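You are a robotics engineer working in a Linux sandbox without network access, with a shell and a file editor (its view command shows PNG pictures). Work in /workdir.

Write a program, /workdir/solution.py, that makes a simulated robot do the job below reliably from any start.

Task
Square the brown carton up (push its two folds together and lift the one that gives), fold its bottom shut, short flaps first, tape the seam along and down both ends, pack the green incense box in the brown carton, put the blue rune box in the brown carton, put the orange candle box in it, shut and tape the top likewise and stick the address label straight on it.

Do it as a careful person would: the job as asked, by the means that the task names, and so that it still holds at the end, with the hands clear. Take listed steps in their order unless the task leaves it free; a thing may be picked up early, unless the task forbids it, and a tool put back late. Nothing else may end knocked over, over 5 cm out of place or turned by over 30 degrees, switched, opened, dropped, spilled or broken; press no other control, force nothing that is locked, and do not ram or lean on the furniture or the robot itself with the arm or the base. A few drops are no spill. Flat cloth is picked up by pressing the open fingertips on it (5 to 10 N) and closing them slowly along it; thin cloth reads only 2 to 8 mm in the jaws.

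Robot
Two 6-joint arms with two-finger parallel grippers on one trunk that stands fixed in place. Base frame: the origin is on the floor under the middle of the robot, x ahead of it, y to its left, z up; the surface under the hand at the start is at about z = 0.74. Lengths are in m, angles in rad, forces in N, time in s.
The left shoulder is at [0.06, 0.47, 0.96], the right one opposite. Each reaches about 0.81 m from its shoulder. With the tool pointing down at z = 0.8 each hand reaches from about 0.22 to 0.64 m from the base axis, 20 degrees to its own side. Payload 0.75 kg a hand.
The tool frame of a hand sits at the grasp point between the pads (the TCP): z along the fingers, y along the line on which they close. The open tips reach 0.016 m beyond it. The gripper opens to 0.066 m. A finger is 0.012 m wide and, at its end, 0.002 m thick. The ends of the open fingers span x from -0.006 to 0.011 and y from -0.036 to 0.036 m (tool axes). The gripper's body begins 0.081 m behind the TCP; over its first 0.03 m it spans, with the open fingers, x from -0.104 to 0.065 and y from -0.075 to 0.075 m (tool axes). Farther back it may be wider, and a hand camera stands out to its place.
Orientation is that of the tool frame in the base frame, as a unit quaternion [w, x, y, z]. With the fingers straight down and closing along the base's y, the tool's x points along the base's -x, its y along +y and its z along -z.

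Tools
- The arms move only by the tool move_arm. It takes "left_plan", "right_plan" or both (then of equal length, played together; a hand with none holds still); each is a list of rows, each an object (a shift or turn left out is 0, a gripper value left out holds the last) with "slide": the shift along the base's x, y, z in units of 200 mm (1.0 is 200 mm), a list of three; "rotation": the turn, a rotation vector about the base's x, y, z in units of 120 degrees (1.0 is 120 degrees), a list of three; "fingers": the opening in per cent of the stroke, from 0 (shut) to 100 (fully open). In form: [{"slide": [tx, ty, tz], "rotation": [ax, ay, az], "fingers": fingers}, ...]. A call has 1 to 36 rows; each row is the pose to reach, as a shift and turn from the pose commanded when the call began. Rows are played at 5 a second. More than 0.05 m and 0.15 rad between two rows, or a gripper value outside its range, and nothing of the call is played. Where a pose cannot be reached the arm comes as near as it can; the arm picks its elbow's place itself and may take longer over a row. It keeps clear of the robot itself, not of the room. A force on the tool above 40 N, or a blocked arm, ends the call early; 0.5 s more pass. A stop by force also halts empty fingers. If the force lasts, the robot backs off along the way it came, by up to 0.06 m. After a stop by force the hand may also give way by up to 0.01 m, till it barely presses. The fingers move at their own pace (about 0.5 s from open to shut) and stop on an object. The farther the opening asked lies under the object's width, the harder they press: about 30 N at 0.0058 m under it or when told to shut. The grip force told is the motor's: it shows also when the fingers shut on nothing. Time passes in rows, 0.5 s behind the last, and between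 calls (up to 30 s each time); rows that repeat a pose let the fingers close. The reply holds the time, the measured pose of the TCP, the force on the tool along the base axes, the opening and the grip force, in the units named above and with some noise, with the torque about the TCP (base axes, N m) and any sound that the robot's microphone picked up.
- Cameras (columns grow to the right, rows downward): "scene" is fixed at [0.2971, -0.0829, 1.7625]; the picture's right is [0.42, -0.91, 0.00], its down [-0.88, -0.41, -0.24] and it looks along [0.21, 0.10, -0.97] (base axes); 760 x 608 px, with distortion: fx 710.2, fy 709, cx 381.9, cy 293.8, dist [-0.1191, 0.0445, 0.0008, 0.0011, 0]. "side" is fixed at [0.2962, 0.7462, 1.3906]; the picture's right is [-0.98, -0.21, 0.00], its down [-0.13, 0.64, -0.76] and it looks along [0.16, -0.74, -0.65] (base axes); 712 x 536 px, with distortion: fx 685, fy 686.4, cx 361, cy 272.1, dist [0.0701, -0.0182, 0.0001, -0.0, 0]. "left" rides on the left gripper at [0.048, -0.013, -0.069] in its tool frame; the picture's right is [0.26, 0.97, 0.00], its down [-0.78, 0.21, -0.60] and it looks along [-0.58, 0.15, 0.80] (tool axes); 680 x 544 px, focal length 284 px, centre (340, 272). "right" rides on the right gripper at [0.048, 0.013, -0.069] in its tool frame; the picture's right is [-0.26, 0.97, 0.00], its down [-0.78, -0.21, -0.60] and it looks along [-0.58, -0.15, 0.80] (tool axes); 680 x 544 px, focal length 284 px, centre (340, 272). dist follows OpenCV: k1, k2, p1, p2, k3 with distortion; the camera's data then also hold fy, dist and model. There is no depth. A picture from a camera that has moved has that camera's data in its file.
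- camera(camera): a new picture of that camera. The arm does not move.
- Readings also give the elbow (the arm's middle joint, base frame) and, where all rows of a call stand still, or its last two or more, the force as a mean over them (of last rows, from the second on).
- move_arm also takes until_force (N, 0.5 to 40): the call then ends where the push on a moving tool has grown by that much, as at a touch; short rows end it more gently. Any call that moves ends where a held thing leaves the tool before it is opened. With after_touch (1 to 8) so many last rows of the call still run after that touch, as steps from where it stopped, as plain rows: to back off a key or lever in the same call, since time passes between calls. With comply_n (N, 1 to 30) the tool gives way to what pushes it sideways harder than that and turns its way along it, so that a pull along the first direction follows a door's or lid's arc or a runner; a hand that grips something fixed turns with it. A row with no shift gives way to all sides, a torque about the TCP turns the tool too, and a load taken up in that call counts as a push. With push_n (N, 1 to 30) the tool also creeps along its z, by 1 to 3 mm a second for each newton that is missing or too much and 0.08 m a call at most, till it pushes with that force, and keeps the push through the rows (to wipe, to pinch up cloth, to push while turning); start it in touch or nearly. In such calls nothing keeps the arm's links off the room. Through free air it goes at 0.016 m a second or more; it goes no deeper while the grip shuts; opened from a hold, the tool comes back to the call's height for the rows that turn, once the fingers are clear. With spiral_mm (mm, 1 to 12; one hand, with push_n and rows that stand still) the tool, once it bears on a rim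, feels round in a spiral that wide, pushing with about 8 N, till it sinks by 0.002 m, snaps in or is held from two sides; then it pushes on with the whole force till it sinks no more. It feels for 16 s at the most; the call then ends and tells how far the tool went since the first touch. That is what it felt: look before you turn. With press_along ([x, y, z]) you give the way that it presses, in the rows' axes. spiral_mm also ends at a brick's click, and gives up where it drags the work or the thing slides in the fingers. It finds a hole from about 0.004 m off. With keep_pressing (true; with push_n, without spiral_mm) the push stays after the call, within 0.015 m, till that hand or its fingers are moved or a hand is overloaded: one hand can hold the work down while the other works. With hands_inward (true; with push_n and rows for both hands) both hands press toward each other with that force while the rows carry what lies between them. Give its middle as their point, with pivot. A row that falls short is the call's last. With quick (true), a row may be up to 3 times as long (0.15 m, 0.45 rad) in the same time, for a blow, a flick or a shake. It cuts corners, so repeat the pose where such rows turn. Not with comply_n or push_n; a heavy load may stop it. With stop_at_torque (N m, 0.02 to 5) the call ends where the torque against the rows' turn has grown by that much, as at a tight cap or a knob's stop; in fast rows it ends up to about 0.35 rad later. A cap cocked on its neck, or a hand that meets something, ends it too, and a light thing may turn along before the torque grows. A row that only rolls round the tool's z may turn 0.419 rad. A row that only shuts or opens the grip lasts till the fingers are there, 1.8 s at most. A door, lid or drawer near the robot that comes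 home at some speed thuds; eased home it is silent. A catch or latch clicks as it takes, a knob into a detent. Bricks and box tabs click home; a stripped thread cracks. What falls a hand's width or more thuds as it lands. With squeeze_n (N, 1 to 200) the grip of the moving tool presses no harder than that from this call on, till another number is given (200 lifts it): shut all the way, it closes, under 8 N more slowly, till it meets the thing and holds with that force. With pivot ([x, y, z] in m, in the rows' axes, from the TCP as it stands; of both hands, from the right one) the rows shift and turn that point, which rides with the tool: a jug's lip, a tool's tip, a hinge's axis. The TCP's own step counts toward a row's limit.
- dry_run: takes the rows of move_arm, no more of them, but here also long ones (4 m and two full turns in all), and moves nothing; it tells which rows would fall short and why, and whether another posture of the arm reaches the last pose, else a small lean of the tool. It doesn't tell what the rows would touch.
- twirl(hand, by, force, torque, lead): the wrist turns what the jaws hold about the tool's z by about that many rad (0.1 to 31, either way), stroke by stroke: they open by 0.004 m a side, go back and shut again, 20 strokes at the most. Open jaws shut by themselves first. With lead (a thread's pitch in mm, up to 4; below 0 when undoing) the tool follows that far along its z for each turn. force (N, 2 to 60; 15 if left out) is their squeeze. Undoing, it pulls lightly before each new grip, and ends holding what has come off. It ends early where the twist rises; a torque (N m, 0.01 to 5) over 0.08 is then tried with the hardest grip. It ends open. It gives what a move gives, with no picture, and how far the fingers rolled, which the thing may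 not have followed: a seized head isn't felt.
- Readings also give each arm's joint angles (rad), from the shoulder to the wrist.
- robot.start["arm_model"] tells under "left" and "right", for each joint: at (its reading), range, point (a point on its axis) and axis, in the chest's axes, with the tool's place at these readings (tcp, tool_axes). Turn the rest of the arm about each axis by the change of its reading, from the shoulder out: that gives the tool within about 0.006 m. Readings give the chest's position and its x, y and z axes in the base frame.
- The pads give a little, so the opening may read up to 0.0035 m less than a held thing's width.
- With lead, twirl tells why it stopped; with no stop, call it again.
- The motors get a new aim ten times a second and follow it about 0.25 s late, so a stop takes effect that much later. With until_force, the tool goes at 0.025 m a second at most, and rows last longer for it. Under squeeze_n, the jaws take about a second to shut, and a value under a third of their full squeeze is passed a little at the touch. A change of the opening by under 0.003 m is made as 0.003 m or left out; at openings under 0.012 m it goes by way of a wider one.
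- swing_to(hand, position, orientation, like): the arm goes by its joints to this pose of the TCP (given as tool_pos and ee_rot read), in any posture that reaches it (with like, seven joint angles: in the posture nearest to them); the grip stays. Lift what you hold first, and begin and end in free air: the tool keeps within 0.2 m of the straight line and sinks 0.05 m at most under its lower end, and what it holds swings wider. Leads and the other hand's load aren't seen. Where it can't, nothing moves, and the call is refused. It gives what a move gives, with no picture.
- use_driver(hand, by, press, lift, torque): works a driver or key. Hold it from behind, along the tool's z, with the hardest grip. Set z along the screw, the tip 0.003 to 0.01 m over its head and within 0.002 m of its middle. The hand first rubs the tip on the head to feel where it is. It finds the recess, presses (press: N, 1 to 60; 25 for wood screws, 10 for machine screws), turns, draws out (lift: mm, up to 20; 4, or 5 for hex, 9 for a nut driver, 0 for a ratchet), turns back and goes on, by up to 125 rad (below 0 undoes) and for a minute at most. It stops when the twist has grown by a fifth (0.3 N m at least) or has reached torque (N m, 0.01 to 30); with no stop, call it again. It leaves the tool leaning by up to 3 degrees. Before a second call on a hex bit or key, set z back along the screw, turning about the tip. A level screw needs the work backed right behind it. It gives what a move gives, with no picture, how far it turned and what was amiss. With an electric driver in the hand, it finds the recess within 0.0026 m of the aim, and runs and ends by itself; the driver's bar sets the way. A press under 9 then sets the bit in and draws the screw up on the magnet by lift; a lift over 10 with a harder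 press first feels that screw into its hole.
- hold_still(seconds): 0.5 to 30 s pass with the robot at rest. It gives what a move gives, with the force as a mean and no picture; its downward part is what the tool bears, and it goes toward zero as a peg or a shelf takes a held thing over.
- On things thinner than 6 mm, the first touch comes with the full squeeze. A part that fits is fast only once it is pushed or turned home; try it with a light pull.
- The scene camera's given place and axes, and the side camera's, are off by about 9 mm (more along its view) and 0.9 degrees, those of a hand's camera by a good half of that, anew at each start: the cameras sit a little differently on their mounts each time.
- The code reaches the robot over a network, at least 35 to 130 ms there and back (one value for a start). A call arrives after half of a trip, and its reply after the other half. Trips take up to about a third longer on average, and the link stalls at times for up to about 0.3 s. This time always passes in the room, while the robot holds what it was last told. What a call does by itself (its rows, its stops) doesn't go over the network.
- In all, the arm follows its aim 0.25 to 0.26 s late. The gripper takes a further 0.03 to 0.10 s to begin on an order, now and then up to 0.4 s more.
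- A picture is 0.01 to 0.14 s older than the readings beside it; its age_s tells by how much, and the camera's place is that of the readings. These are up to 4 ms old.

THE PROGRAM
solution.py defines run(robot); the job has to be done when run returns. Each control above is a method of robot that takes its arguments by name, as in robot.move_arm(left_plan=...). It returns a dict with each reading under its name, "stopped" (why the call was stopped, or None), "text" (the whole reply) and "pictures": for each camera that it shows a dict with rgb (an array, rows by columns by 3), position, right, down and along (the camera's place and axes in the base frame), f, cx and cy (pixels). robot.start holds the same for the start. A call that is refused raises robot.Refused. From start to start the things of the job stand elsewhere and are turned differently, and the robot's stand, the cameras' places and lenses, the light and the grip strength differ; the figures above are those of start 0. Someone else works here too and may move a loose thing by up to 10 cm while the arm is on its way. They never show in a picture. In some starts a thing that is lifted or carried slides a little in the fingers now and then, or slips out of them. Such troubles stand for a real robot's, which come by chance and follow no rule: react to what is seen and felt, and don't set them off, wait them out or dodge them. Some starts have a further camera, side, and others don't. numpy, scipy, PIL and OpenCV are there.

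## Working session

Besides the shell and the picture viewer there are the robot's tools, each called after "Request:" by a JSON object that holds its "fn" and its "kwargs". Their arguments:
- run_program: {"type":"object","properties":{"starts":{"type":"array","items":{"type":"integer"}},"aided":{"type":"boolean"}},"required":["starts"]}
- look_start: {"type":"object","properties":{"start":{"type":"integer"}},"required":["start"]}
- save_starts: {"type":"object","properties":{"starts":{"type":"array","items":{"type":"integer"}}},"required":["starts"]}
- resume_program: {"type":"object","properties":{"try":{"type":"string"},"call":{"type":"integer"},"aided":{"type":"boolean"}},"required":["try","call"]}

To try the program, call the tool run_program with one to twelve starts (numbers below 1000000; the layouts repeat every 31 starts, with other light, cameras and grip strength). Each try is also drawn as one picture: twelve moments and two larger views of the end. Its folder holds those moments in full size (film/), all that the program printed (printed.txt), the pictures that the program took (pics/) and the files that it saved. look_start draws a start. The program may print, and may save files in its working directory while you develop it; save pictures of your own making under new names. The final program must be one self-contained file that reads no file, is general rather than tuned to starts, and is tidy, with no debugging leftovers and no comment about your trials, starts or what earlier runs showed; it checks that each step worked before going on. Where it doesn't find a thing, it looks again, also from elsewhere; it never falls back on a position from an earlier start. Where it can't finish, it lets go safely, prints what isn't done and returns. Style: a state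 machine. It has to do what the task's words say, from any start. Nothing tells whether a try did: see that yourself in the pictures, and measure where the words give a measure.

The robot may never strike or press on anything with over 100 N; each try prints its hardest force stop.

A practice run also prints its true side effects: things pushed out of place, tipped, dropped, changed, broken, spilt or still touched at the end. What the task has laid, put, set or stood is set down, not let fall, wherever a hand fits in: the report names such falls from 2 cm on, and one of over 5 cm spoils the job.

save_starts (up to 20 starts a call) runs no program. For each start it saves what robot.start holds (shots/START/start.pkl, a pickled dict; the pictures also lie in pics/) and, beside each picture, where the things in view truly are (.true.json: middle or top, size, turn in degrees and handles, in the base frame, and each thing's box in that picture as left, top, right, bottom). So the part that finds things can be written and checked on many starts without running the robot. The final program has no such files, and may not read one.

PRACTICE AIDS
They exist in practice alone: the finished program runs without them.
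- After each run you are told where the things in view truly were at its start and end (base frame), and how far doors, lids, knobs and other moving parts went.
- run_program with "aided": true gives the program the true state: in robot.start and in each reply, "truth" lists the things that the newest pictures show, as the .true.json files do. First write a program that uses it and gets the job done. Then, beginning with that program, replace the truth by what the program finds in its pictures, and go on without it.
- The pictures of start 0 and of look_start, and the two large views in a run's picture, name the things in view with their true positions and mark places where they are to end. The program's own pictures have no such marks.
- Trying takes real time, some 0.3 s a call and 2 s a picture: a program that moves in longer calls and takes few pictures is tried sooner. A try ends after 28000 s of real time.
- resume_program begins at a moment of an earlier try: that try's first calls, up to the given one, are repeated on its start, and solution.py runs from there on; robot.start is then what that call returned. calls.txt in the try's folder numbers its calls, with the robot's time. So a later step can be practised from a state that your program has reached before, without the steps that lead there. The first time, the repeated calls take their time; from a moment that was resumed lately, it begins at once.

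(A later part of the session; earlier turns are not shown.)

Request:
{"fn": "run_program", "kwargs": {"starts": [1080,1061,1081,1100,1093,1034,1128,1115], "aided": true}}

```text
start 1080: the program ran to its end; ended at 1288 s after 713 calls; force stops 0; side effects: none; picture: runs/144_start1080/film.png
truly, at the start (base frame, m): brown carton middle [0.434, 0.065, 0.742], turned -82.0 degrees; green incense box middle [0.449, 0.366, 0.762], turned -76.0 degrees; brown carton inside top [0.39, 0.059, 0.818], turned -82.0 degrees; blue rune box middle [0.653, -0.505, 0.765], turned 67.0 degrees; orange candle box middle [0.553, -0.488, 0.774], turned 78.0 degrees; address label middle [0.581, 0.392, 0.824], turned -79.0 degrees; brown carton left bottom flap middle [0.345, 0.088, 0.748], turned to 0.0 degrees (shut 90.0, open 0.0); brown carton back bottom flap middle [0.366, -0.095, 0.751], turned to 0.0 degrees (shut 90.0, open 0.0); brown carton front bottom flap middle [0.346, 0.053, 0.742], turned to 0.0 degrees (shut 90.0, open 0.0); brown carton left wall middle [0.429, 0.1, 0.748], turned to 2.0 degrees (shut 90.0, open 0.0); brown carton back wall middle [0.454, -0.083, 0.751], turned to 178.0 degrees (shut 90.0, open 0.0); brown carton left top flap middle [0.513, 0.112, 0.748], turned to 0.0 degrees (shut 90.0, open 0.0); brown carton front top flap middle [0.522, 0.077, 0.742], turned to 0.0 degrees (shut 90.0, open 0.0); brown carton back top flap middle [0.542, -0.071, 0.751], turned to 0.0 degrees (shut 90.0, open 0.0)
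truly, at the end (base frame, m): brown carton middle [0.54, -0.042, 0.792], turned -55.0 degrees; green incense box middle [0.434, -0.109, 0.76], turned -60.0 degrees; brown carton inside top [0.477, -0.086, 0.748], turned -55.0 degrees; blue rune box middle [0.515, -0.11, 0.763], turned 123.0 degrees; orange candle box middle [0.47, -0.038, 0.772], turned -146.0 degrees; address label middle [0.492, -0.069, 0.845], turned -145.0 degrees; brown carton back top flap middle [0.445, -0.108, 0.843], turned to 89.9 degrees (shut 90.0, open 0.0); brown carton back wall middle [0.414, -0.129, 0.792], turned to 90.1 degrees (shut 90.0, open 0.0); brown carton left top flap middle [0.435, -0.025, 0.839], turned to 89.9 degrees (shut 90.0, open 0.0); brown carton right top flap middle [0.519, -0.146, 0.839], turned to 89.9 degrees (shut 90.0, open 0.0); brown carton left wall middle [0.413, 0.006, 0.792], turned to 89.9 degrees (shut 90.0, open 0.0); brown carton back bottom flap middle [0.445, -0.108, 0.742], turned to 90.0 degrees (shut 90.0, open 0.0); brown carton front top flap middle [0.509, -0.064, 0.843], turned to 90.2 degrees (shut 90.0, open 0.0); brown carton left bottom flap middle [0.435, -0.025, 0.745], turned to 89.7 degrees (shut 90.0, open 0.0); brown carton right wall middle [0.54, -0.178, 0.792], turned to 89.9 degrees (shut 90.0, open 0.0); brown carton front bottom flap middle [0.509, -0.064, 0.742], turned to 90.0 degrees (shut 90.0, open 0.0)
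truly, parts that move: brown carton left bottom flap turns from 90 (shut) to 0 (open) degrees: 0 at the start, -21.8 to 93.4 on the way, 89.7 at the end; brown carton back bottom flap turns from 90 (shut) to 0 (open) degrees: 0 at the start, 0 to 90.3 on the way, 90 at the end; brown carton front bottom flap turns from 90 (shut) to 0 (open) degrees: 0 at the start, -0.7 to 90.3 on the way, 90 at the end; brown carton left wall turns from 90 (shut) to 0 (open) degrees: 2 at the start, 2 to 108.5 on the way, 89.9 at the end; brown carton back wall turns from 90 (shut) to 0 (open) degrees: 178 at the start, 71.5 to 178 on the way, 90.1 at the end; brown carton left top flap turns from 90 (shut) to 0 (open) degrees: 0 at the start, -41.6 to 98.4 on the way, 89.9 at the end; brown carton front top flap turns from 90 (shut) to 0 (open) degrees: 0 at the start, -39.2 to 90.3 on the way, 90.2 at the end; brown carton back top flap turns from 90 (shut) to 0 (open) degrees: 0 at the start, -41 to 90.3 on the way, 89.9 at the end
Trouble as I tried to pick a box up: the green incense box is not where it was
The job is done.

start 1061: the program ran to its end; ended at 1400 s after 758 calls; force stops 0; side effects: none; picture: runs/144_start1061/film.png
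truly, at the start (base frame, m): brown carton middle [0.453, 0.033, 0.742], turned -84.0 degrees; green incense box middle [0.6, 0.308, 0.762], turned 84.0 degrees; brown carton inside top [0.409, 0.028, 0.818], turned -84.0 degrees; blue rune box middle [0.663, -0.436, 0.765], turned 105.0 degrees; orange candle box middle [0.575, -0.485, 0.774], turned 116.0 degrees; address label middle [0.466, 0.328, 0.824], turned 81.0 degrees; brown carton left bottom flap middle [0.365, 0.059, 0.748], turned to 0.0 degrees (shut 90.0, open 0.0); brown carton front bottom flap middle [0.365, 0.023, 0.742], turned to 0.0 degrees (shut 90.0, open 0.0); brown carton left wall middle [0.449, 0.068, 0.748], turned to 2.0 degrees (shut 90.0, open 0.0); label feeder middle [0.441, 0.332, 0.786], turned 81.0 degrees; brown carton back bottom flap middle [0.381, -0.126, 0.751], turned to 0.0 degrees (shut 90.0, open 0.0); brown carton left top flap middle [0.534, 0.077, 0.748], turned to 0.0 degrees (shut 90.0, open 0.0); brown carton right bottom flap middle [0.389, -0.16, 0.744], turned to -0.0 degrees (shut 90.0, open 0.0); brown carton front top flap middle [0.542, 0.042, 0.742], turned to 0.0 degrees (shut 90.0, open 0.0); order board middle [0.501, 0.323, 0.744], turned 81.0 degrees; brown carton back wall middle [0.469, -0.116, 0.751], turned to 178.0 degrees (shut 90.0, open 0.0)
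truly, at the end (base frame, m): brown carton middle [0.447, 0.071, 0.792], turned -16.0 degrees; green incense box middle [0.424, -0.047, 0.76], turned 163.0 degrees; brown carton inside top [0.426, -0.002, 0.748], turned -16.0 degrees; blue rune box middle [0.471, 0.006, 0.763], turned 164.0 degrees; orange candle box middle [0.387, 0.035, 0.772], turned -107.0 degrees; address label middle [0.432, 0.016, 0.846], turned 74.0 degrees; brown carton left top flap middle [0.355, 0.018, 0.839], turned to 89.8 degrees (shut 90.0, open 0.0); brown carton left wall middle [0.318, 0.029, 0.792], turned to 89.9 degrees (shut 90.0, open 0.0); brown carton back top flap middle [0.415, -0.04, 0.843], turned to 89.8 degrees (shut 90.0, open 0.0); brown carton back wall middle [0.404, -0.076, 0.792], turned to 90.1 degrees (shut 90.0, open 0.0); label feeder middle [0.441, 0.332, 0.786], turned 81.0 degrees; brown carton front top flap middle [0.437, 0.035, 0.843], turned to 90.1 degrees (shut 90.0, open 0.0); brown carton left bottom flap middle [0.355, 0.018, 0.745], turned to 89.7 degrees (shut 90.0, open 0.0); brown carton back bottom flap middle [0.415, -0.04, 0.742], turned to 90.0 degrees (shut 90.0, open 0.0); red tape gun middle [0.505, -0.35, 0.778], turned -150.0 degrees; brown carton right top flap middle [0.497, -0.023, 0.839], turned to 89.8 degrees (shut 90.0, open 0.0)
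truly, parts that move: brown carton left bottom flap turns from 90 (shut) to 0 (open) degrees: 0 at the start, -21.4 to 90 on the way, 89.7 at the end; brown carton front bottom flap turns from 90 (shut) to 0 (open) degrees: 0 at the start, 0 to 90.3 on the way, 90 at the end; brown carton left wall turns from 90 (shut) to 0 (open) degrees: 2 at the start, 2 to 110.1 on the way, 89.9 at the end; brown carton back bottom flap turns from 90 (shut) to 0 (open) degrees: 0 at the start, -0.2 to 90.3 on the way, 90 at the end; brown carton left top flap turns from 90 (shut) to 0 (open) degrees: 0 at the start, -42.2 to 97.4 on the way, 89.8 at the end; brown carton right bottom flap turns from 90 (shut) to 0 (open) degrees: -0 at the start, -21.1 to 97.4 on the way, 89.7 at the end; brown carton front top flap turns from 90 (shut) to 0 (open) degrees: 0 at the start, -38.7 to 90.2 on the way, 90.1 at the end; brown carton back wall turns from 90 (shut) to 0 (open) degrees: 178 at the start, 69.9 to 178 on the way, 90.1 at the end
The job is done.

start 1081: the program ran to its end; ended at 1521 s after 826 calls; force stops 0; side effects: none; picture: runs/144_start1081/film.png
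truly, at the start (base frame, m): brown carton middle [0.36, 0.048, 0.742], turned -75.0 degrees; green incense box middle [0.441, 0.25, 0.762], turned -10.0 degrees; brown carton inside top [0.317, 0.037, 0.818], turned -75.0 degrees; blue rune box middle [0.425, -0.522, 0.765], turned -20.0 degrees; orange candle box middle [0.437, -0.421, 0.774], turned -9.0 degrees; address label middle [0.471, 0.382, 0.824], turned -13.0 degrees; brown carton back bottom flap middle [0.312, -0.119, 0.751], turned to 0.0 degrees (shut 90.0, open 0.0); brown carton back wall middle [0.398, -0.097, 0.751], turned to 178.0 degrees (shut 90.0, open 0.0); brown carton left wall middle [0.352, 0.082, 0.748], turned to 2.0 degrees (shut 90.0, open 0.0); brown carton back top flap middle [0.484, -0.074, 0.751], turned to 0.0 degrees (shut 90.0, open 0.0); brown carton left bottom flap middle [0.269, 0.061, 0.748], turned to 0.0 degrees (shut 90.0, open 0.0); brown carton left top flap middle [0.434, 0.104, 0.748], turned to 0.0 degrees (shut 90.0, open 0.0); brown carton front bottom flap middle [0.274, 0.026, 0.742], turned to 0.0 degrees (shut 90.0, open 0.0); brown carton front top flap middle [0.446, 0.071, 0.742], turned to 0.0 degrees (shut 90.0, open 0.0); tape gun board middle [0.524, -0.424, 0.744], turned -15.0 degrees; red tape gun middle [0.583, -0.442, 0.778], turned 85.0 degrees
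truly, at the end (base frame, m): brown carton middle [0.542, -0.047, 0.792], turned -56.0 degrees; green incense box middle [0.443, -0.126, 0.76], turned -54.0 degrees; brown carton inside top [0.479, -0.091, 0.748], turned -56.0 degrees; blue rune box middle [0.522, -0.115, 0.763], turned 124.0 degrees; orange candle box middle [0.472, -0.039, 0.772], turned 34.0 degrees; address label middle [0.461, -0.102, 0.845], turned -145.0 degrees; brown carton back wall middle [0.416, -0.134, 0.792], turned to 90.2 degrees (shut 90.0, open 0.0); brown carton back top flap middle [0.447, -0.113, 0.843], turned to 90.0 degrees (shut 90.0, open 0.0); brown carton left top flap middle [0.438, -0.03, 0.839], turned to 89.8 degrees (shut 90.0, open 0.0); brown carton left wall middle [0.416, 0.001, 0.792], turned to 89.8 degrees (shut 90.0, open 0.0); brown carton right top flap middle [0.521, -0.152, 0.839], turned to 89.8 degrees (shut 90.0, open 0.0); brown carton back bottom flap middle [0.447, -0.113, 0.742], turned to 90.0 degrees (shut 90.0, open 0.0); brown carton front top flap middle [0.511, -0.069, 0.843], turned to 90.1 degrees (shut 90.0, open 0.0); order board middle [0.463, 0.348, 0.744], turned -13.0 degrees; label feeder middle [0.477, 0.407, 0.786], turned -13.0 degrees; brown carton left bottom flap middle [0.438, -0.03, 0.745], turned to 89.7 degrees (shut 90.0, open 0.0)
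truly, parts that move: brown carton back bottom flap turns from 90 (shut) to 0 (open) degrees: 0 at the start, -1.1 to 90.3 on the way, 90 at the end; brown carton back wall turns from 90 (shut) to 0 (open) degrees: 178 at the start, 71.3 to 178 on the way, 90.2 at the end; brown carton left wall turns from 90 (shut) to 0 (open) degrees: 2 at the start, 2 to 108.7 on the way, 89.8 at the end; brown carton back top flap turns from 90 (shut) to 0 (open) degrees: 0 at the start, -39.8 to 90.3 on the way, 90 at the end; brown carton left bottom flap turns from 90 (shut) to 0 (open) degrees: 0 at the start, -20.9 to 90.7 on the way, 89.7 at the end; brown carton left top flap turns from 90 (shut) to 0 (open) degrees: 0 at the start, -41.2 to 99.1 on the way, 89.8 at the end; brown carton front bottom flap turns from 90 (shut) to 0 (open) degrees: 0 at the start, -0.8 to 90.3 on the way, 90 at the end; brown carton front top flap turns from 90 (shut) to 0 (open) degrees: 0 at the start, -38 to 90.3 on the way, 90.1 at the end
Trouble as I tried to square the carton: the carton has stayed flat
Trouble as I tried to pick a box up: the green incense box is not where it was
The job is done.

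start 1100: the program ran to its end; ended at 1334 s after 742 calls; force stops 0; side effects: none; picture: runs/144_start1100/film.png
truly, at the start (base frame, m): brown carton middle [0.415, 0.035, 0.742], turned -90.0 degrees; green incense box middle [0.54, 0.415, 0.762], turned 178.0 degrees; brown carton inside top [0.37, 0.035, 0.818], turned -90.0 degrees; blue rune box middle [0.52, -0.302, 0.765], turned -173.0 degrees; orange candle box middle [0.556, -0.397, 0.774], turned -162.0 degrees; address label middle [0.528, 0.28, 0.824], turned 175.0 degrees; brown carton back bottom flap middle [0.326, -0.115, 0.751], turned to 0.0 degrees (shut 90.0, open 0.0); brown carton left bottom flap middle [0.33, 0.07, 0.748], turned to 0.0 degrees (shut 90.0, open 0.0); brown carton front bottom flap middle [0.326, 0.035, 0.742], turned to 0.0 degrees (shut 90.0, open 0.0); brown carton back wall middle [0.415, -0.115, 0.751], turned to 178.0 degrees (shut 90.0, open 0.0); brown carton left wall middle [0.415, 0.07, 0.748], turned to 2.0 degrees (shut 90.0, open 0.0); brown carton back top flap middle [0.504, -0.115, 0.751], turned to 0.0 degrees (shut 90.0, open 0.0); brown carton left top flap middle [0.5, 0.07, 0.748], turned to 0.0 degrees (shut 90.0, open 0.0); brown carton front top flap middle [0.504, 0.035, 0.742], turned to 0.0 degrees (shut 90.0, open 0.0); label feeder middle [0.525, 0.254, 0.786], turned 175.0 degrees
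truly, at the end (base frame, m): brown carton middle [0.539, -0.044, 0.792], turned -57.0 degrees; green incense box middle [0.436, -0.113, 0.76], turned 125.0 degrees; brown carton inside top [0.475, -0.086, 0.748], turned -57.0 degrees; blue rune box middle [0.515, -0.107, 0.763], turned -57.0 degrees; orange candle box middle [0.468, -0.036, 0.772], turned -57.0 degrees; address label middle [0.494, -0.078, 0.845], turned -147.0 degrees; brown carton back wall middle [0.411, -0.129, 0.792], turned to 90.2 degrees (shut 90.0, open 0.0); brown carton back top flap middle [0.443, -0.108, 0.843], turned to 89.9 degrees (shut 90.0, open 0.0); brown carton left top flap middle [0.435, -0.025, 0.839], turned to 89.9 degrees (shut 90.0, open 0.0); brown carton right top flap middle [0.516, -0.148, 0.839], turned to 89.9 degrees (shut 90.0, open 0.0); brown carton left wall middle [0.414, 0.007, 0.792], turned to 89.8 degrees (shut 90.0, open 0.0); brown carton back bottom flap middle [0.443, -0.108, 0.742], turned to 90.0 degrees (shut 90.0, open 0.0); brown carton front top flap middle [0.508, -0.065, 0.843], turned to 90.2 degrees (shut 90.0, open 0.0); label feeder middle [0.526, 0.254, 0.786], turned 175.0 degrees; brown carton left bottom flap middle [0.435, -0.025, 0.745], turned to 89.7 degrees (shut 90.0, open 0.0); brown carton right wall middle [0.537, -0.18, 0.792], turned to 89.8 degrees (shut 90.0, open 0.0)
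truly, parts that move: brown carton back bottom flap turns from 90 (shut) to 0 (open) degrees: 0 at the start, -0.4 to 90.3 on the way, 90 at the end; brown carton left bottom flap turns from 90 (shut) to 0 (open) degrees: 0 at the start, -20.9 to 90.2 on the way, 89.7 at the end; brown carton front bottom flap turns from 90 (shut) to 0 (open) degrees: 0 at the start, -0.2 to 90.3 on the way, 90 at the end; brown carton back wall turns from 90 (shut) to 0 (open) degrees: 178 at the start, 70.8 to 178 on the way, 90.2 at the end; brown carton left wall turns from 90 (shut) to 0 (open) degrees: 2 at the start, 2 to 109.2 on the way, 89.8 at the end; brown carton back top flap turns from 90 (shut) to 0 (open) degrees: 0 at the start, -39.6 to 90.3 on the way, 89.9 at the end; brown carton left top flap turns from 90 (shut) to 0 (open) degrees: 0 at the start, -41.2 to 94.4 on the way, 89.9 at the end; brown carton front top flap turns from 90 (shut) to 0 (open) degrees: 0 at the start, -37.2 to 90.3 on the way, 90.2 at the end
Trouble as I tried to pick a box up: stopped in row 9 (right hand): the held thing left the tool; the commanded pose is now the measured one
The job is done.

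start 1093: the program ran to its end; ended at 1327 s after 739 calls; force stops 0; side effects: none; picture: runs/144_start1093/film.png
truly, at the start (base frame, m): brown carton middle [0.465, 0.009, 0.742], turned -105.0 degrees; green incense box middle [0.365, 0.335, 0.762], turned -87.0 degrees; brown carton inside top [0.422, 0.021, 0.818], turned -105.0 degrees; blue rune box middle [0.437, -0.35, 0.765], turned -94.0 degrees; orange candle box middle [0.537, -0.333, 0.774], turned -83.0 degrees; address label middle [0.5, 0.335, 0.824], turned -90.0 degrees; brown carton back bottom flap middle [0.34, -0.112, 0.751], turned to 0.0 degrees (shut 90.0, open 0.0); brown carton back wall middle [0.426, -0.135, 0.751], turned to 178.0 degrees (shut 90.0, open 0.0); brown carton back top flap middle [0.512, -0.159, 0.751], turned to 0.0 degrees (shut 90.0, open 0.0); brown carton front bottom flap middle [0.379, 0.033, 0.742], turned to 0.0 degrees (shut 90.0, open 0.0); brown carton left bottom flap middle [0.392, 0.065, 0.748], turned to 0.0 degrees (shut 90.0, open 0.0); brown carton left wall middle [0.474, 0.043, 0.748], turned to 2.0 degrees (shut 90.0, open 0.0); brown carton front top flap middle [0.551, -0.014, 0.742], turned to 0.0 degrees (shut 90.0, open 0.0); brown carton left top flap middle [0.556, 0.021, 0.748], turned to 0.0 degrees (shut 90.0, open 0.0); order board middle [0.465, 0.335, 0.744], turned -90.0 degrees
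truly, at the end (base frame, m): brown carton middle [0.54, -0.045, 0.792], turned -57.0 degrees; green incense box middle [0.444, -0.124, 0.76], turned -59.0 degrees; brown carton inside top [0.475, -0.087, 0.748], turned -57.0 degrees; blue rune box middle [0.514, -0.109, 0.763], turned -57.0 degrees; orange candle box middle [0.471, -0.039, 0.772], turned 33.0 degrees; address label middle [0.491, -0.07, 0.845], turned -147.0 degrees; brown carton back wall middle [0.411, -0.129, 0.792], turned to 90.1 degrees (shut 90.0, open 0.0); brown carton back top flap middle [0.443, -0.108, 0.843], turned to 89.9 degrees (shut 90.0, open 0.0); brown carton left top flap middle [0.435, -0.026, 0.839], turned to 89.9 degrees (shut 90.0, open 0.0); brown carton right top flap middle [0.516, -0.149, 0.839], turned to 89.9 degrees (shut 90.0, open 0.0); brown carton left wall middle [0.414, 0.006, 0.792], turned to 89.9 degrees (shut 90.0, open 0.0); brown carton back bottom flap middle [0.443, -0.108, 0.742], turned to 90.0 degrees (shut 90.0, open 0.0); brown carton front top flap middle [0.508, -0.066, 0.843], turned to 90.2 degrees (shut 90.0, open 0.0); order board middle [0.465, 0.335, 0.744], turned -90.0 degrees; brown carton left bottom flap middle [0.435, -0.026, 0.745], turned to 89.7 degrees (shut 90.0, open 0.0); brown carton right wall middle [0.537, -0.181, 0.792], turned to 89.9 degrees (shut 90.0, open 0.0)
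truly, parts that move: brown carton back bottom flap turns from 90 (shut) to 0 (open) degrees: 0 at the start, 0 to 90.3 on the way, 90 at the end; brown carton back wall turns from 90 (shut) to 0 (open) degrees: 178 at the start, 71 to 178 on the way, 90.1 at the end; brown carton back top flap turns from 90 (shut) to 0 (open) degrees: 0 at the start, -41.9 to 90.3 on the way, 89.9 at the end; brown carton front bottom flap turns from 90 (shut) to 0 (open) degrees: 0 at the start, 0 to 90.3 on the way, 90 at the end; brown carton left bottom flap turns from 90 (shut) to 0 (open) degrees: 0 at the start, -22.3 to 90 on the way, 89.7 at the end; brown carton left wall turns from 90 (shut) to 0 (open) degrees: 2 at the start, 2 to 109 on the way, 89.9 at the end; brown carton front top flap turns from 90 (shut) to 0 (open) degrees: 0 at the start, -37.3 to 90.3 on the way, 90.2 at the end; brown carton left top flap turns from 90 (shut) to 0 (open) degrees: 0 at the start, -41.5 to 93.1 on the way, 89.9 at the end
The job is done.

start 1034: the program ran to its end; ended at 1277 s after 713 calls; force stops 0; side effects: none; picture: runs/144_start1034/film.png
truly, at the start (base frame, m): brown carton middle [0.492, 0.033, 0.742], turned -91.0 degrees; green incense box middle [0.415, 0.285, 0.762], turned -87.0 degrees; brown carton inside top [0.447, 0.034, 0.818], turned -91.0 degrees; blue rune box middle [0.485, -0.582, 0.765], turned 2.0 degrees; orange candle box middle [0.458, -0.484, 0.774], turned 13.0 degrees; address label middle [0.55, 0.285, 0.824], turned -90.0 degrees; brown carton left bottom flap middle [0.407, 0.07, 0.748], turned to 0.0 degrees (shut 90.0, open 0.0); brown carton front bottom flap middle [0.403, 0.035, 0.742], turned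 to 0.0 degrees (shut 90.0, open 0.0); brown carton back bottom flap middle [0.401, -0.115, 0.751], turned to 0.0 degrees (shut 90.0, open 0.0); brown carton left wall middle [0.492, 0.069, 0.748], turned to 2.0 degrees (shut 90.0, open 0.0); brown carton back wall middle [0.49, -0.116, 0.751], turned to 178.0 degrees (shut 90.0, open 0.0); order board middle [0.515, 0.285, 0.744], turned -90.0 degrees; brown carton left top flap middle [0.577, 0.068, 0.748], turned to 0.0 degrees (shut 90.0, open 0.0); brown carton back top flap middle [0.579, -0.118, 0.751], turned to 0.0 degrees (shut 90.0, open 0.0); label feeder middle [0.576, 0.285, 0.786], turned -90.0 degrees; brown carton front top flap middle [0.58, 0.032, 0.742], turned to 0.0 degrees (shut 90.0, open 0.0)
truly, at the end (base frame, m): brown carton middle [0.537, -0.047, 0.792], turned -55.0 degrees; green incense box middle [0.444, -0.124, 0.76], turned -55.0 degrees; blue rune box middle [0.515, -0.112, 0.763], turned 125.0 degrees; orange candle box middle [0.466, -0.041, 0.772], turned -145.0 degrees; address label middle [0.453, -0.101, 0.845], turned -145.0 degrees; brown carton back top flap middle [0.442, -0.114, 0.843], turned to 90.0 degrees (shut 90.0, open 0.0); brown carton back wall middle [0.411, -0.135, 0.792], turned to 90.2 degrees (shut 90.0, open 0.0); brown carton left top flap middle [0.432, -0.031, 0.839], turned to 89.7 degrees (shut 90.0, open 0.0); brown carton right top flap middle [0.516, -0.152, 0.839], turned to 89.7 degrees (shut 90.0, open 0.0); brown carton left wall middle [0.41, 0.0, 0.792], turned to 89.8 degrees (shut 90.0, open 0.0); brown carton back bottom flap middle [0.442, -0.114, 0.742], turned to 90.0 degrees (shut 90.0, open 0.0); brown carton front top flap middle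 [0.506, -0.069, 0.843], turned to 90.0 degrees (shut 90.0, open 0.0); brown carton left bottom flap middle [0.432, -0.031, 0.745], turned to 89.7 degrees (shut 90.0, open 0.0); brown carton right wall middle [0.538, -0.183, 0.792], turned to 89.8 degrees (shut 90.0, open 0.0); order board middle [0.515, 0.285, 0.744], turned -90.0 degrees; brown carton front bottom flap middle [0.506, -0.069, 0.742], turned to 90.0 degrees (shut 90.0, open 0.0)
truly, parts that move: brown carton left bottom flap turns from 90 (shut) to 0 (open) degrees: 0 at the start, -21.6 to 90 on the way, 89.7 at the end; brown carton front bottom flap turns from 90 (shut) to 0 (open) degrees: 0 at the start, -0.4 to 90.3 on the way, 90 at the end; brown carton back bottom flap turns from 90 (shut) to 0 (open) degrees: 0 at the start, -0.2 to 90.3 on the way, 90 at the end; brown carton left wall turns from 90 (shut) to 0 (open) degrees: 2 at the start, 2 to 108.6 on the way, 89.8 at the end; brown carton back wall turns from 90 (shut) to 0 (open) degrees: 178 at the start, 71.4 to 178 on the way, 90.2 at the end; brown carton left top flap turns from 90 (shut) to 0 (open) degrees: 0 at the start, -41.4 to 93.1 on the way, 89.7 at the end; brown carton back top flap turns from 90 (shut) to 0 (open) degrees: 0 at the start, -39.1 to 90.3 on the way, 90 at the end; brown carton front top flap turns from 90 (shut) to 0 (open) degrees: 0 at the start, -35.9 to 90.1 on the way, 90 at the end
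The job is done.

start 1128: the program ran to its end; ended at 1658 s after 899 calls; force stops 0; side effects: none; picture: runs/144_start1128/film.png
truly, at the start (base frame, m): green incense box middle [0.43, 0.415, 0.762], turned -179.0 degrees; brown carton inside top [0.377, 0.035, 0.818], turned -88.0 degrees; blue rune box middle [0.604, -0.456, 0.765], turned 91.0 degrees; orange candle box middle [0.507, -0.482, 0.774], turned 102.0 degrees; address label middle [0.425, 0.28, 0.824], turned 178.0 degrees; brown carton back wall middle [0.425, -0.114, 0.751], turned to 178.0 degrees (shut 90.0, open 0.0); brown carton back bottom flap middle [0.337, -0.116, 0.751], turned to 0.0 degrees (shut 90.0, open 0.0); brown carton back top flap middle [0.514, -0.111, 0.751], turned to 0.0 degrees (shut 90.0, open 0.0); brown carton left bottom flap middle [0.336, 0.069, 0.748], turned to 0.0 degrees (shut 90.0, open 0.0); label feeder middle [0.424, 0.254, 0.786], turned 178.0 degrees; red tape gun middle [0.472, -0.338, 0.778], turned -164.0 degrees; brown carton left wall middle [0.42, 0.071, 0.748], turned to 2.0 degrees (shut 90.0, open 0.0); brown carton front bottom flap middle [0.333, 0.034, 0.742], turned to 0.0 degrees (shut 90.0, open 0.0); brown carton front top flap middle [0.51, 0.039, 0.742], turned to 0.0 degrees (shut 90.0, open 0.0); brown carton left top flap middle [0.505, 0.074, 0.748], turned to 0.0 degrees (shut 90.0, open 0.0); tape gun board middle [0.478, -0.399, 0.744], turned 96.0 degrees
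truly, at the end (base frame, m): brown carton middle [0.544, -0.046, 0.792], turned -55.0 degrees; green incense box middle [0.441, -0.111, 0.76], turned 124.0 degrees; brown carton inside top [0.48, -0.09, 0.748], turned -55.0 degrees; blue rune box middle [0.525, -0.114, 0.763], turned -56.0 degrees; orange candle box middle [0.476, -0.039, 0.772], turned -147.0 degrees; address label middle [0.5, -0.074, 0.845], turned -145.0 degrees; label feeder middle [0.424, 0.253, 0.786], turned 178.0 degrees; brown carton back wall middle [0.417, -0.133, 0.792], turned to 90.1 degrees (shut 90.0, open 0.0); brown carton back top flap middle [0.449, -0.112, 0.843], turned to 89.8 degrees (shut 90.0, open 0.0); brown carton left top flap middle [0.439, -0.029, 0.839], turned to 89.9 degrees (shut 90.0, open 0.0); red tape gun middle [0.472, -0.328, 0.778], turned -163.0 degrees; order board middle [0.426, 0.315, 0.744], turned 178.0 degrees; brown carton right top flap middle [0.522, -0.15, 0.839], turned to 89.9 degrees (shut 90.0, open 0.0); brown carton left wall middle [0.417, 0.003, 0.792], turned to 89.9 degrees (shut 90.0, open 0.0); brown carton back bottom flap middle [0.449, -0.112, 0.742], turned to 90.0 degrees (shut 90.0, open 0.0); brown carton front top flap middle [0.512, -0.068, 0.843], turned to 90.2 degrees (shut 90.0, open 0.0)
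truly, parts that move: brown carton back wall turns from 90 (shut) to 0 (open) degrees: 178 at the start, 70.1 to 178 on the way, 90.1 at the end; brown carton back bottom flap turns from 90 (shut) to 0 (open) degrees: 0 at the start, -0.7 to 90.3 on the way, 90 at the end; brown carton back top flap turns from 90 (shut) to 0 (open) degrees: 0 at the start, -39.1 to 90.3 on the way, 89.8 at the end; brown carton left bottom flap turns from 90 (shut) to 0 (open) degrees: 0 at the start, -22 to 92.1 on the way, 89.7 at the end; brown carton left wall turns from 90 (shut) to 0 (open) degrees: 2 at the start, 2 to 109.9 on the way, 89.9 at the end; brown carton front bottom flap turns from 90 (shut) to 0 (open) degrees: 0 at the start, -0.7 to 90.3 on the way, 90 at the end; brown carton front top flap turns from 90 (shut) to 0 (open) degrees: 0 at the start, -38.6 to 90.3 on the way, 90.2 at the end; brown carton left top flap turns from 90 (shut) to 0 (open) degrees: 0 at the start, -41.5 to 98.4 on the way, 89.9 at the end
The job is done.

start 1115: the program ran to its end; ended at 748 s after 414 calls; force stops 0; side effects: none; picture: runs/144_start1115/film.png
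truly, at the start (base frame, m): green incense box middle [0.416, 0.453, 0.762], turned -174.0 degrees; brown carton inside top [0.42, 0.085, 0.818], turned -90.0 degrees; blue rune box middle [0.686, -0.469, 0.765], turned 99.0 degrees; orange candle box middle [0.593, -0.508, 0.774], turned 110.0 degrees; address label middle [0.423, 0.318, 0.824], turned -177.0 degrees; brown carton back bottom flap middle [0.376, -0.065, 0.751], turned to 0.0 degrees (shut 90.0, open 0.0); label feeder middle [0.424, 0.292, 0.786], turned -177.0 degrees; brown carton back wall middle [0.465, -0.065, 0.751], turned to 178.0 degrees (shut 90.0, open 0.0); brown carton left bottom flap middle [0.38, 0.12, 0.748], turned to 0.0 degrees (shut 90.0, open 0.0); brown carton left wall middle [0.465, 0.12, 0.748], turned to 2.0 degrees (shut 90.0, open 0.0); brown carton front bottom flap middle [0.376, 0.085, 0.742], turned to 0.0 degrees (shut 90.0, open 0.0); order board middle [0.421, 0.353, 0.744], turned -177.0 degrees; brown carton back top flap middle [0.554, -0.065, 0.751], turned to 0.0 degrees (shut 90.0, open 0.0); brown carton left top flap middle [0.55, 0.12, 0.748], turned to 0.0 degrees (shut 90.0, open 0.0); brown carton front top flap middle [0.554, 0.085, 0.742], turned to 0.0 degrees (shut 90.0, open 0.0); red tape gun middle [0.538, -0.372, 0.778], turned -156.0 degrees
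truly, at the end (base frame, m): brown carton middle [0.465, -0.054, 0.895], turned -90.0 degrees; green incense box middle [0.416, 0.453, 0.762], turned -174.0 degrees; brown carton inside top [0.509, -0.054, 0.819], turned -90.0 degrees; blue rune box middle [0.686, -0.469, 0.765], turned 99.0 degrees; orange candle box middle [0.592, -0.508, 0.774], turned 110.0 degrees; address label middle [0.423, 0.318, 0.824], turned -177.0 degrees; brown carton right top flap middle [0.379, -0.165, 0.819], turned to -0.0 degrees (shut 90.0, open 0.0); brown carton left top flap middle [0.381, 0.059, 0.818], turned to 0.0 degrees (shut 90.0, open 0.0); brown carton left wall middle [0.466, 0.058, 0.818], turned to 89.8 degrees (shut 90.0, open 0.0); brown carton right wall middle [0.464, -0.166, 0.818], turned to 89.8 degrees (shut 90.0, open 0.0); brown carton front top flap middle [0.376, -0.053, 0.895], turned to 0.4 degrees (shut 90.0, open 0.0); label feeder middle [0.424, 0.292, 0.786], turned -177.0 degrees; brown carton left bottom flap middle [0.512, 0.019, 0.819], turned to 89.9 degrees (shut 90.0, open 0.0); brown carton front bottom flap middle [0.515, -0.054, 0.857], turned to 90.2 degrees (shut 90.0, open 0.0); red tape gun middle [0.531, -0.368, 0.778], turned -156.0 degrees; order board middle [0.421, 0.353, 0.744], turned -177.0 degrees
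truly, parts that move: brown carton back bottom flap turns from 90 (shut) to 0 (open) degrees: 0 at the start, -0.1 to 90.3 on the way, 90.2 at the end; brown carton back wall turns from 90 (shut) to 0 (open) degrees: 178 at the start, 69.1 to 178 on the way, 90.2 at the end; brown carton left bottom flap turns from 90 (shut) to 0 (open) degrees: 0 at the start, -21.8 to 90 on the way, 89.9 at the end; brown carton left wall turns from 90 (shut) to 0 (open) degrees: 2 at the start, 2 to 110.9 on the way, 89.8 at the end; brown carton front bottom flap turns from 90 (shut) to 0 (open) degrees: 0 at the start, 0 to 90.3 on the way, 90.2 at the end; brown carton back top flap turns from 90 (shut) to 0 (open) degrees: 0 at the start, -0.6 to 2.1 on the way, 0.5 at the end; brown carton left top flap turns from 90 (shut) to 0 (open) degrees: 0 at the start, 0 to 0 on the way, 0 at the end; brown carton front top flap turns from 90 (shut) to 0 (open) degrees: 0 at the start, -0.4 to 1.9 on the way, 0.4 at the end
Trouble as I tried to stand the carton up: right hand out of reach, approached as far as the arm can
Trouble as I tried to stand the carton up: right hand out of reach, approached as far as the arm can
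Trouble as I tried to stand the carton up: right hand out of reach, approached as far as the arm can
```

```bash
cd /workdir && ls && cat runs/144_start1115/log.txt | tail -80; ls runs/144_start1115
```

```text
__pycache__
al.py
an1.py
an10.py
an11.py
an12.py
an2.py
an3.py
an4.py
an5.py
an6.py
an7.py
an8.py
an9.py
br.sh
ck.py
core.py
crop.py
e1.py
ed.py
ex
fin.sh
fl.sh
last.sh
lib.py
mk.sh
mosaic.py
off.py
old
p
par.sh
pics
rd.py
res.sh
runs
sent.py
shots
show.sh
sl.sh
sm.sh
solution.py
src
start0
t1.py
t10.py
t11.py
t12.py
t13.py
t14.py
t15.py
t16.py
t17.py
t18.py
t19.py
t2.py
t20.py
t21.py
t22.py
t23.py
t24.py
t25.py
t26.py
t27.py
t28.py
t29.py
t3.py
t30.py
t31.py
t32.py
t33.py
t4.py
t40.py
t41.py
t42.py
t43.py
t44.py
t45.py
t46.py
t47.py
t48.py
t5.py
t50.py
t51.py
t52.py
t53.py
t54.py
t55.py
t56.py
t57.py
t58.py
t59.py
t6.py
t60.py
t61.py
t62.py
t63.py
t64.py
t65.py
t66.py
t67.py
t68.py
t69.py
t7.py
t70.py
t71.py
t72.py
t73.py
t74.py
t75.py
t76.py
t77.py
t78.py
t79.py
t8.py
t80.py
t81.py
t82.py
t83.py
t84.py
t85.py
t86.py
t8b.py
t9.py
un.py
v
wrapl.py
0 SURVEY M (468,12,818) h90 2 0 0 0 0 | T d(3,2,-0) dh0.4 tilt0 2 0 -0 0 0 / 0 -0 0 0
50 LINE_UP cf0.96 w0.99 M (478,-45,818) h82 2 0 0 0 0 | T d(3,2,-0) dh0.4 tilt0 2 0 -0 0 0 / 0 0 0 0
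64 SQUARE cf0.92 feel(1,1) w0.98 M (477,-59,818) h83 78 0 0 0 0 | T d(3,4,-0) dh0.2 tilt0 78 0 -0 0 0 / 0 -0 0 0
94 STAND cf0.81 w0.94 M (423,4,866) h90 87 -9 -9 -2 1 | T d(4,3,-0) dh0.4 tilt0 87 -9 -9 0 0 / 0 -0 2 0
116 TRUE_UP cf0.86 w0.95 M (422,-2,866) h90 88 -9 -9 -0 1 | T d(3,3,-0) dh0.5 tilt0 89 -9 -9 0 0 / 0 -0 1 -1
138 BEND cf0.91 w0.90 M (427,-4,866) h91 89 31 31 -0 1 | T d(4,3,-0) dh0.4 tilt0 90 30 31 0 0 / 0 -0 1 1
152 SHORT_FLAPS cf0.77 w0.87 M (426,-3,866) h91 88 59 62 -0 1 | T d(4,3,-0) dh0.4 tilt0 89 61 63 0 0 / 0 -0 2 -0
166 LONG_FLAPS cf0.17 w0.92 M (429,2,866) h92 90 87 87 34 35 | T d(3,3,0) dh0.5 tilt0 90 85 85 35 33 / 0 -0 0 1
203 CREASE cf0.91 w0.93 M (416,9,866) h97 90 87 87 44 45 | T d(2,3,-0) dh0.5 tilt0 90 86 86 44 44 / 0 -0 1 1
217 TURN cf0.95 w0.94 M (456,-72,866) h124 90 87 87 44 45 | T d(3,4,-0) dh0.7 tilt0 90 86 86 43 43 / 0 -0 -0 1
232 TAKE_GUN cf0.34 w21.6 M (456,-72,866) h124 90 87 87 44 45 | T d(3,4,-0) dh0.7 tilt0 90 86 86 43 43 / 0 -0 -0 1
248 TAPE rg0.85/13(-5,3,-2) rg0.64/12(-4,4,-2) cf0.87 OK M (456,-72,866) h124 90 90 90 90 90 | T d(4,5,0) dh0.4 tilt0 90 90 90 90 90 / 0 -0 1 0
315 INSPECT_TAPE #################0.62 #####0.51 M (455,-73,866) h124 90 90 90 90 90 | T d(3,3,0) dh0.5 tilt0 90 90 90 90 90 / 0 -0 1 0
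318 PUT_GUN tr0.91 M (455,-73,866) h124 90 90 90 90 90 | T d(3,3,0) dh0.5 tilt0 90 90 90 90 90 / 0 -0 1 0
335 TURN cf0.91 w0.90 M (419,-3,866) h92 90 90 90 90 90 | T d(3,3,0) dh0.4 tilt0 90 90 90 90 90 / 0 -0 0 1
349 TIP_OVER cf0.83 w0.99 M (468,-51,818) h90 90 1 1 0 -1 | T d(3,3,-0) dh0.7 tilt0 90 0 -0 0 0 / 90 90 90 90
  #370 right hand out of reach, approached as far as the arm can row 14 (row 14: the arm would meet the robot's body; short by 0.006 m and 0.017 rad)
366 STAND TROUBLE #370 right hand out of reach, approached as far as the arm can ['pass_through', 'play', 'check'] last0.99 M (468,-51,818) h90 90 1 1 0 -1 | T d(3,3,0) dh0.7 tilt0 90 0 -0 0 0 / 90 90 90 90
370 RECOVER M (468,-51,818) h90 90 1 1 0 -1 | T d(4,3,0) dh0.8 tilt0 90 0 -0 0 0 / 90 90 90 90
  #386 right hand out of reach, approached as far as the arm can row 14 (row 14: the arm would meet the robot's body; short by 0.006 m and 0.017 rad)
382 STAND TROUBLE #386 right hand out of reach, approached as far as the arm can ['pass_through', 'play', 'check'] last0.99 M (468,-51,818) h90 90 1 1 0 -1 | T d(4,3,0) dh0.8 tilt0 90 0 -0 0 0 / 90 90 90 90
386 RECOVER M (468,-51,818) h90 90 1 1 0 -1 | T d(4,3,0) dh0.7 tilt0 90 0 -0 0 0 / 90 90 90 90
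  #402 right hand out of reach, approached as far as the arm can row 14 (row 14: the arm would meet the robot's body; short by 0.01 m and 0.017 rad)
398 STAND TROUBLE #402 right hand out of reach, approached as far as the arm can ['pass_through', 'play', 'check'] last0.99 M (468,-51,818) h90 90 1 1 0 -1 | T d(4,3,0) dh0.7 tilt0 90 0 -0 0 0 / 90 90 90 90
402 RECOVER M (468,-51,818) h90 90 1 1 0 -1 | T d(4,3,0) dh0.8 tilt0 90 0 -0 0 0 / 90 90 90 90
calls 414 cpu 71
calls.txt
ck_0000_SURVEY.pkl
ck_0050_LINE_UP.pkl
ck_0064_SQUARE.pkl
ck_0094_STAND.pkl
ck_0116_TRUE_UP.pkl
ck_0138_BEND.pkl
ck_0152_SHORT_FLAPS.pkl
ck_0166_LONG_FLAPS.pkl
ck_0203_CREASE.pkl
ck_0217_TURN.pkl
ck_0232_TAKE_GUN.pkl
ck_0248_TAPE.pkl
ck_0315_INSPECT_TAPE.pkl
ck_0318_PUT_GUN.pkl
ck_0335_TURN.pkl
ck_0349_TIP_OVER.pkl
ck_0366_STAND.pkl
ck_0370_RECOVER.pkl
ck_0382_STAND.pkl
ck_0386_RECOVER.pkl
ck_0398_STAND.pkl
ck_0402_RECOVER.pkl
ck_0414_END.pkl
ck_0414_STAND.pkl
film
film.png
log.txt
pics
printed.txt
rec.pkl
solution.py
```

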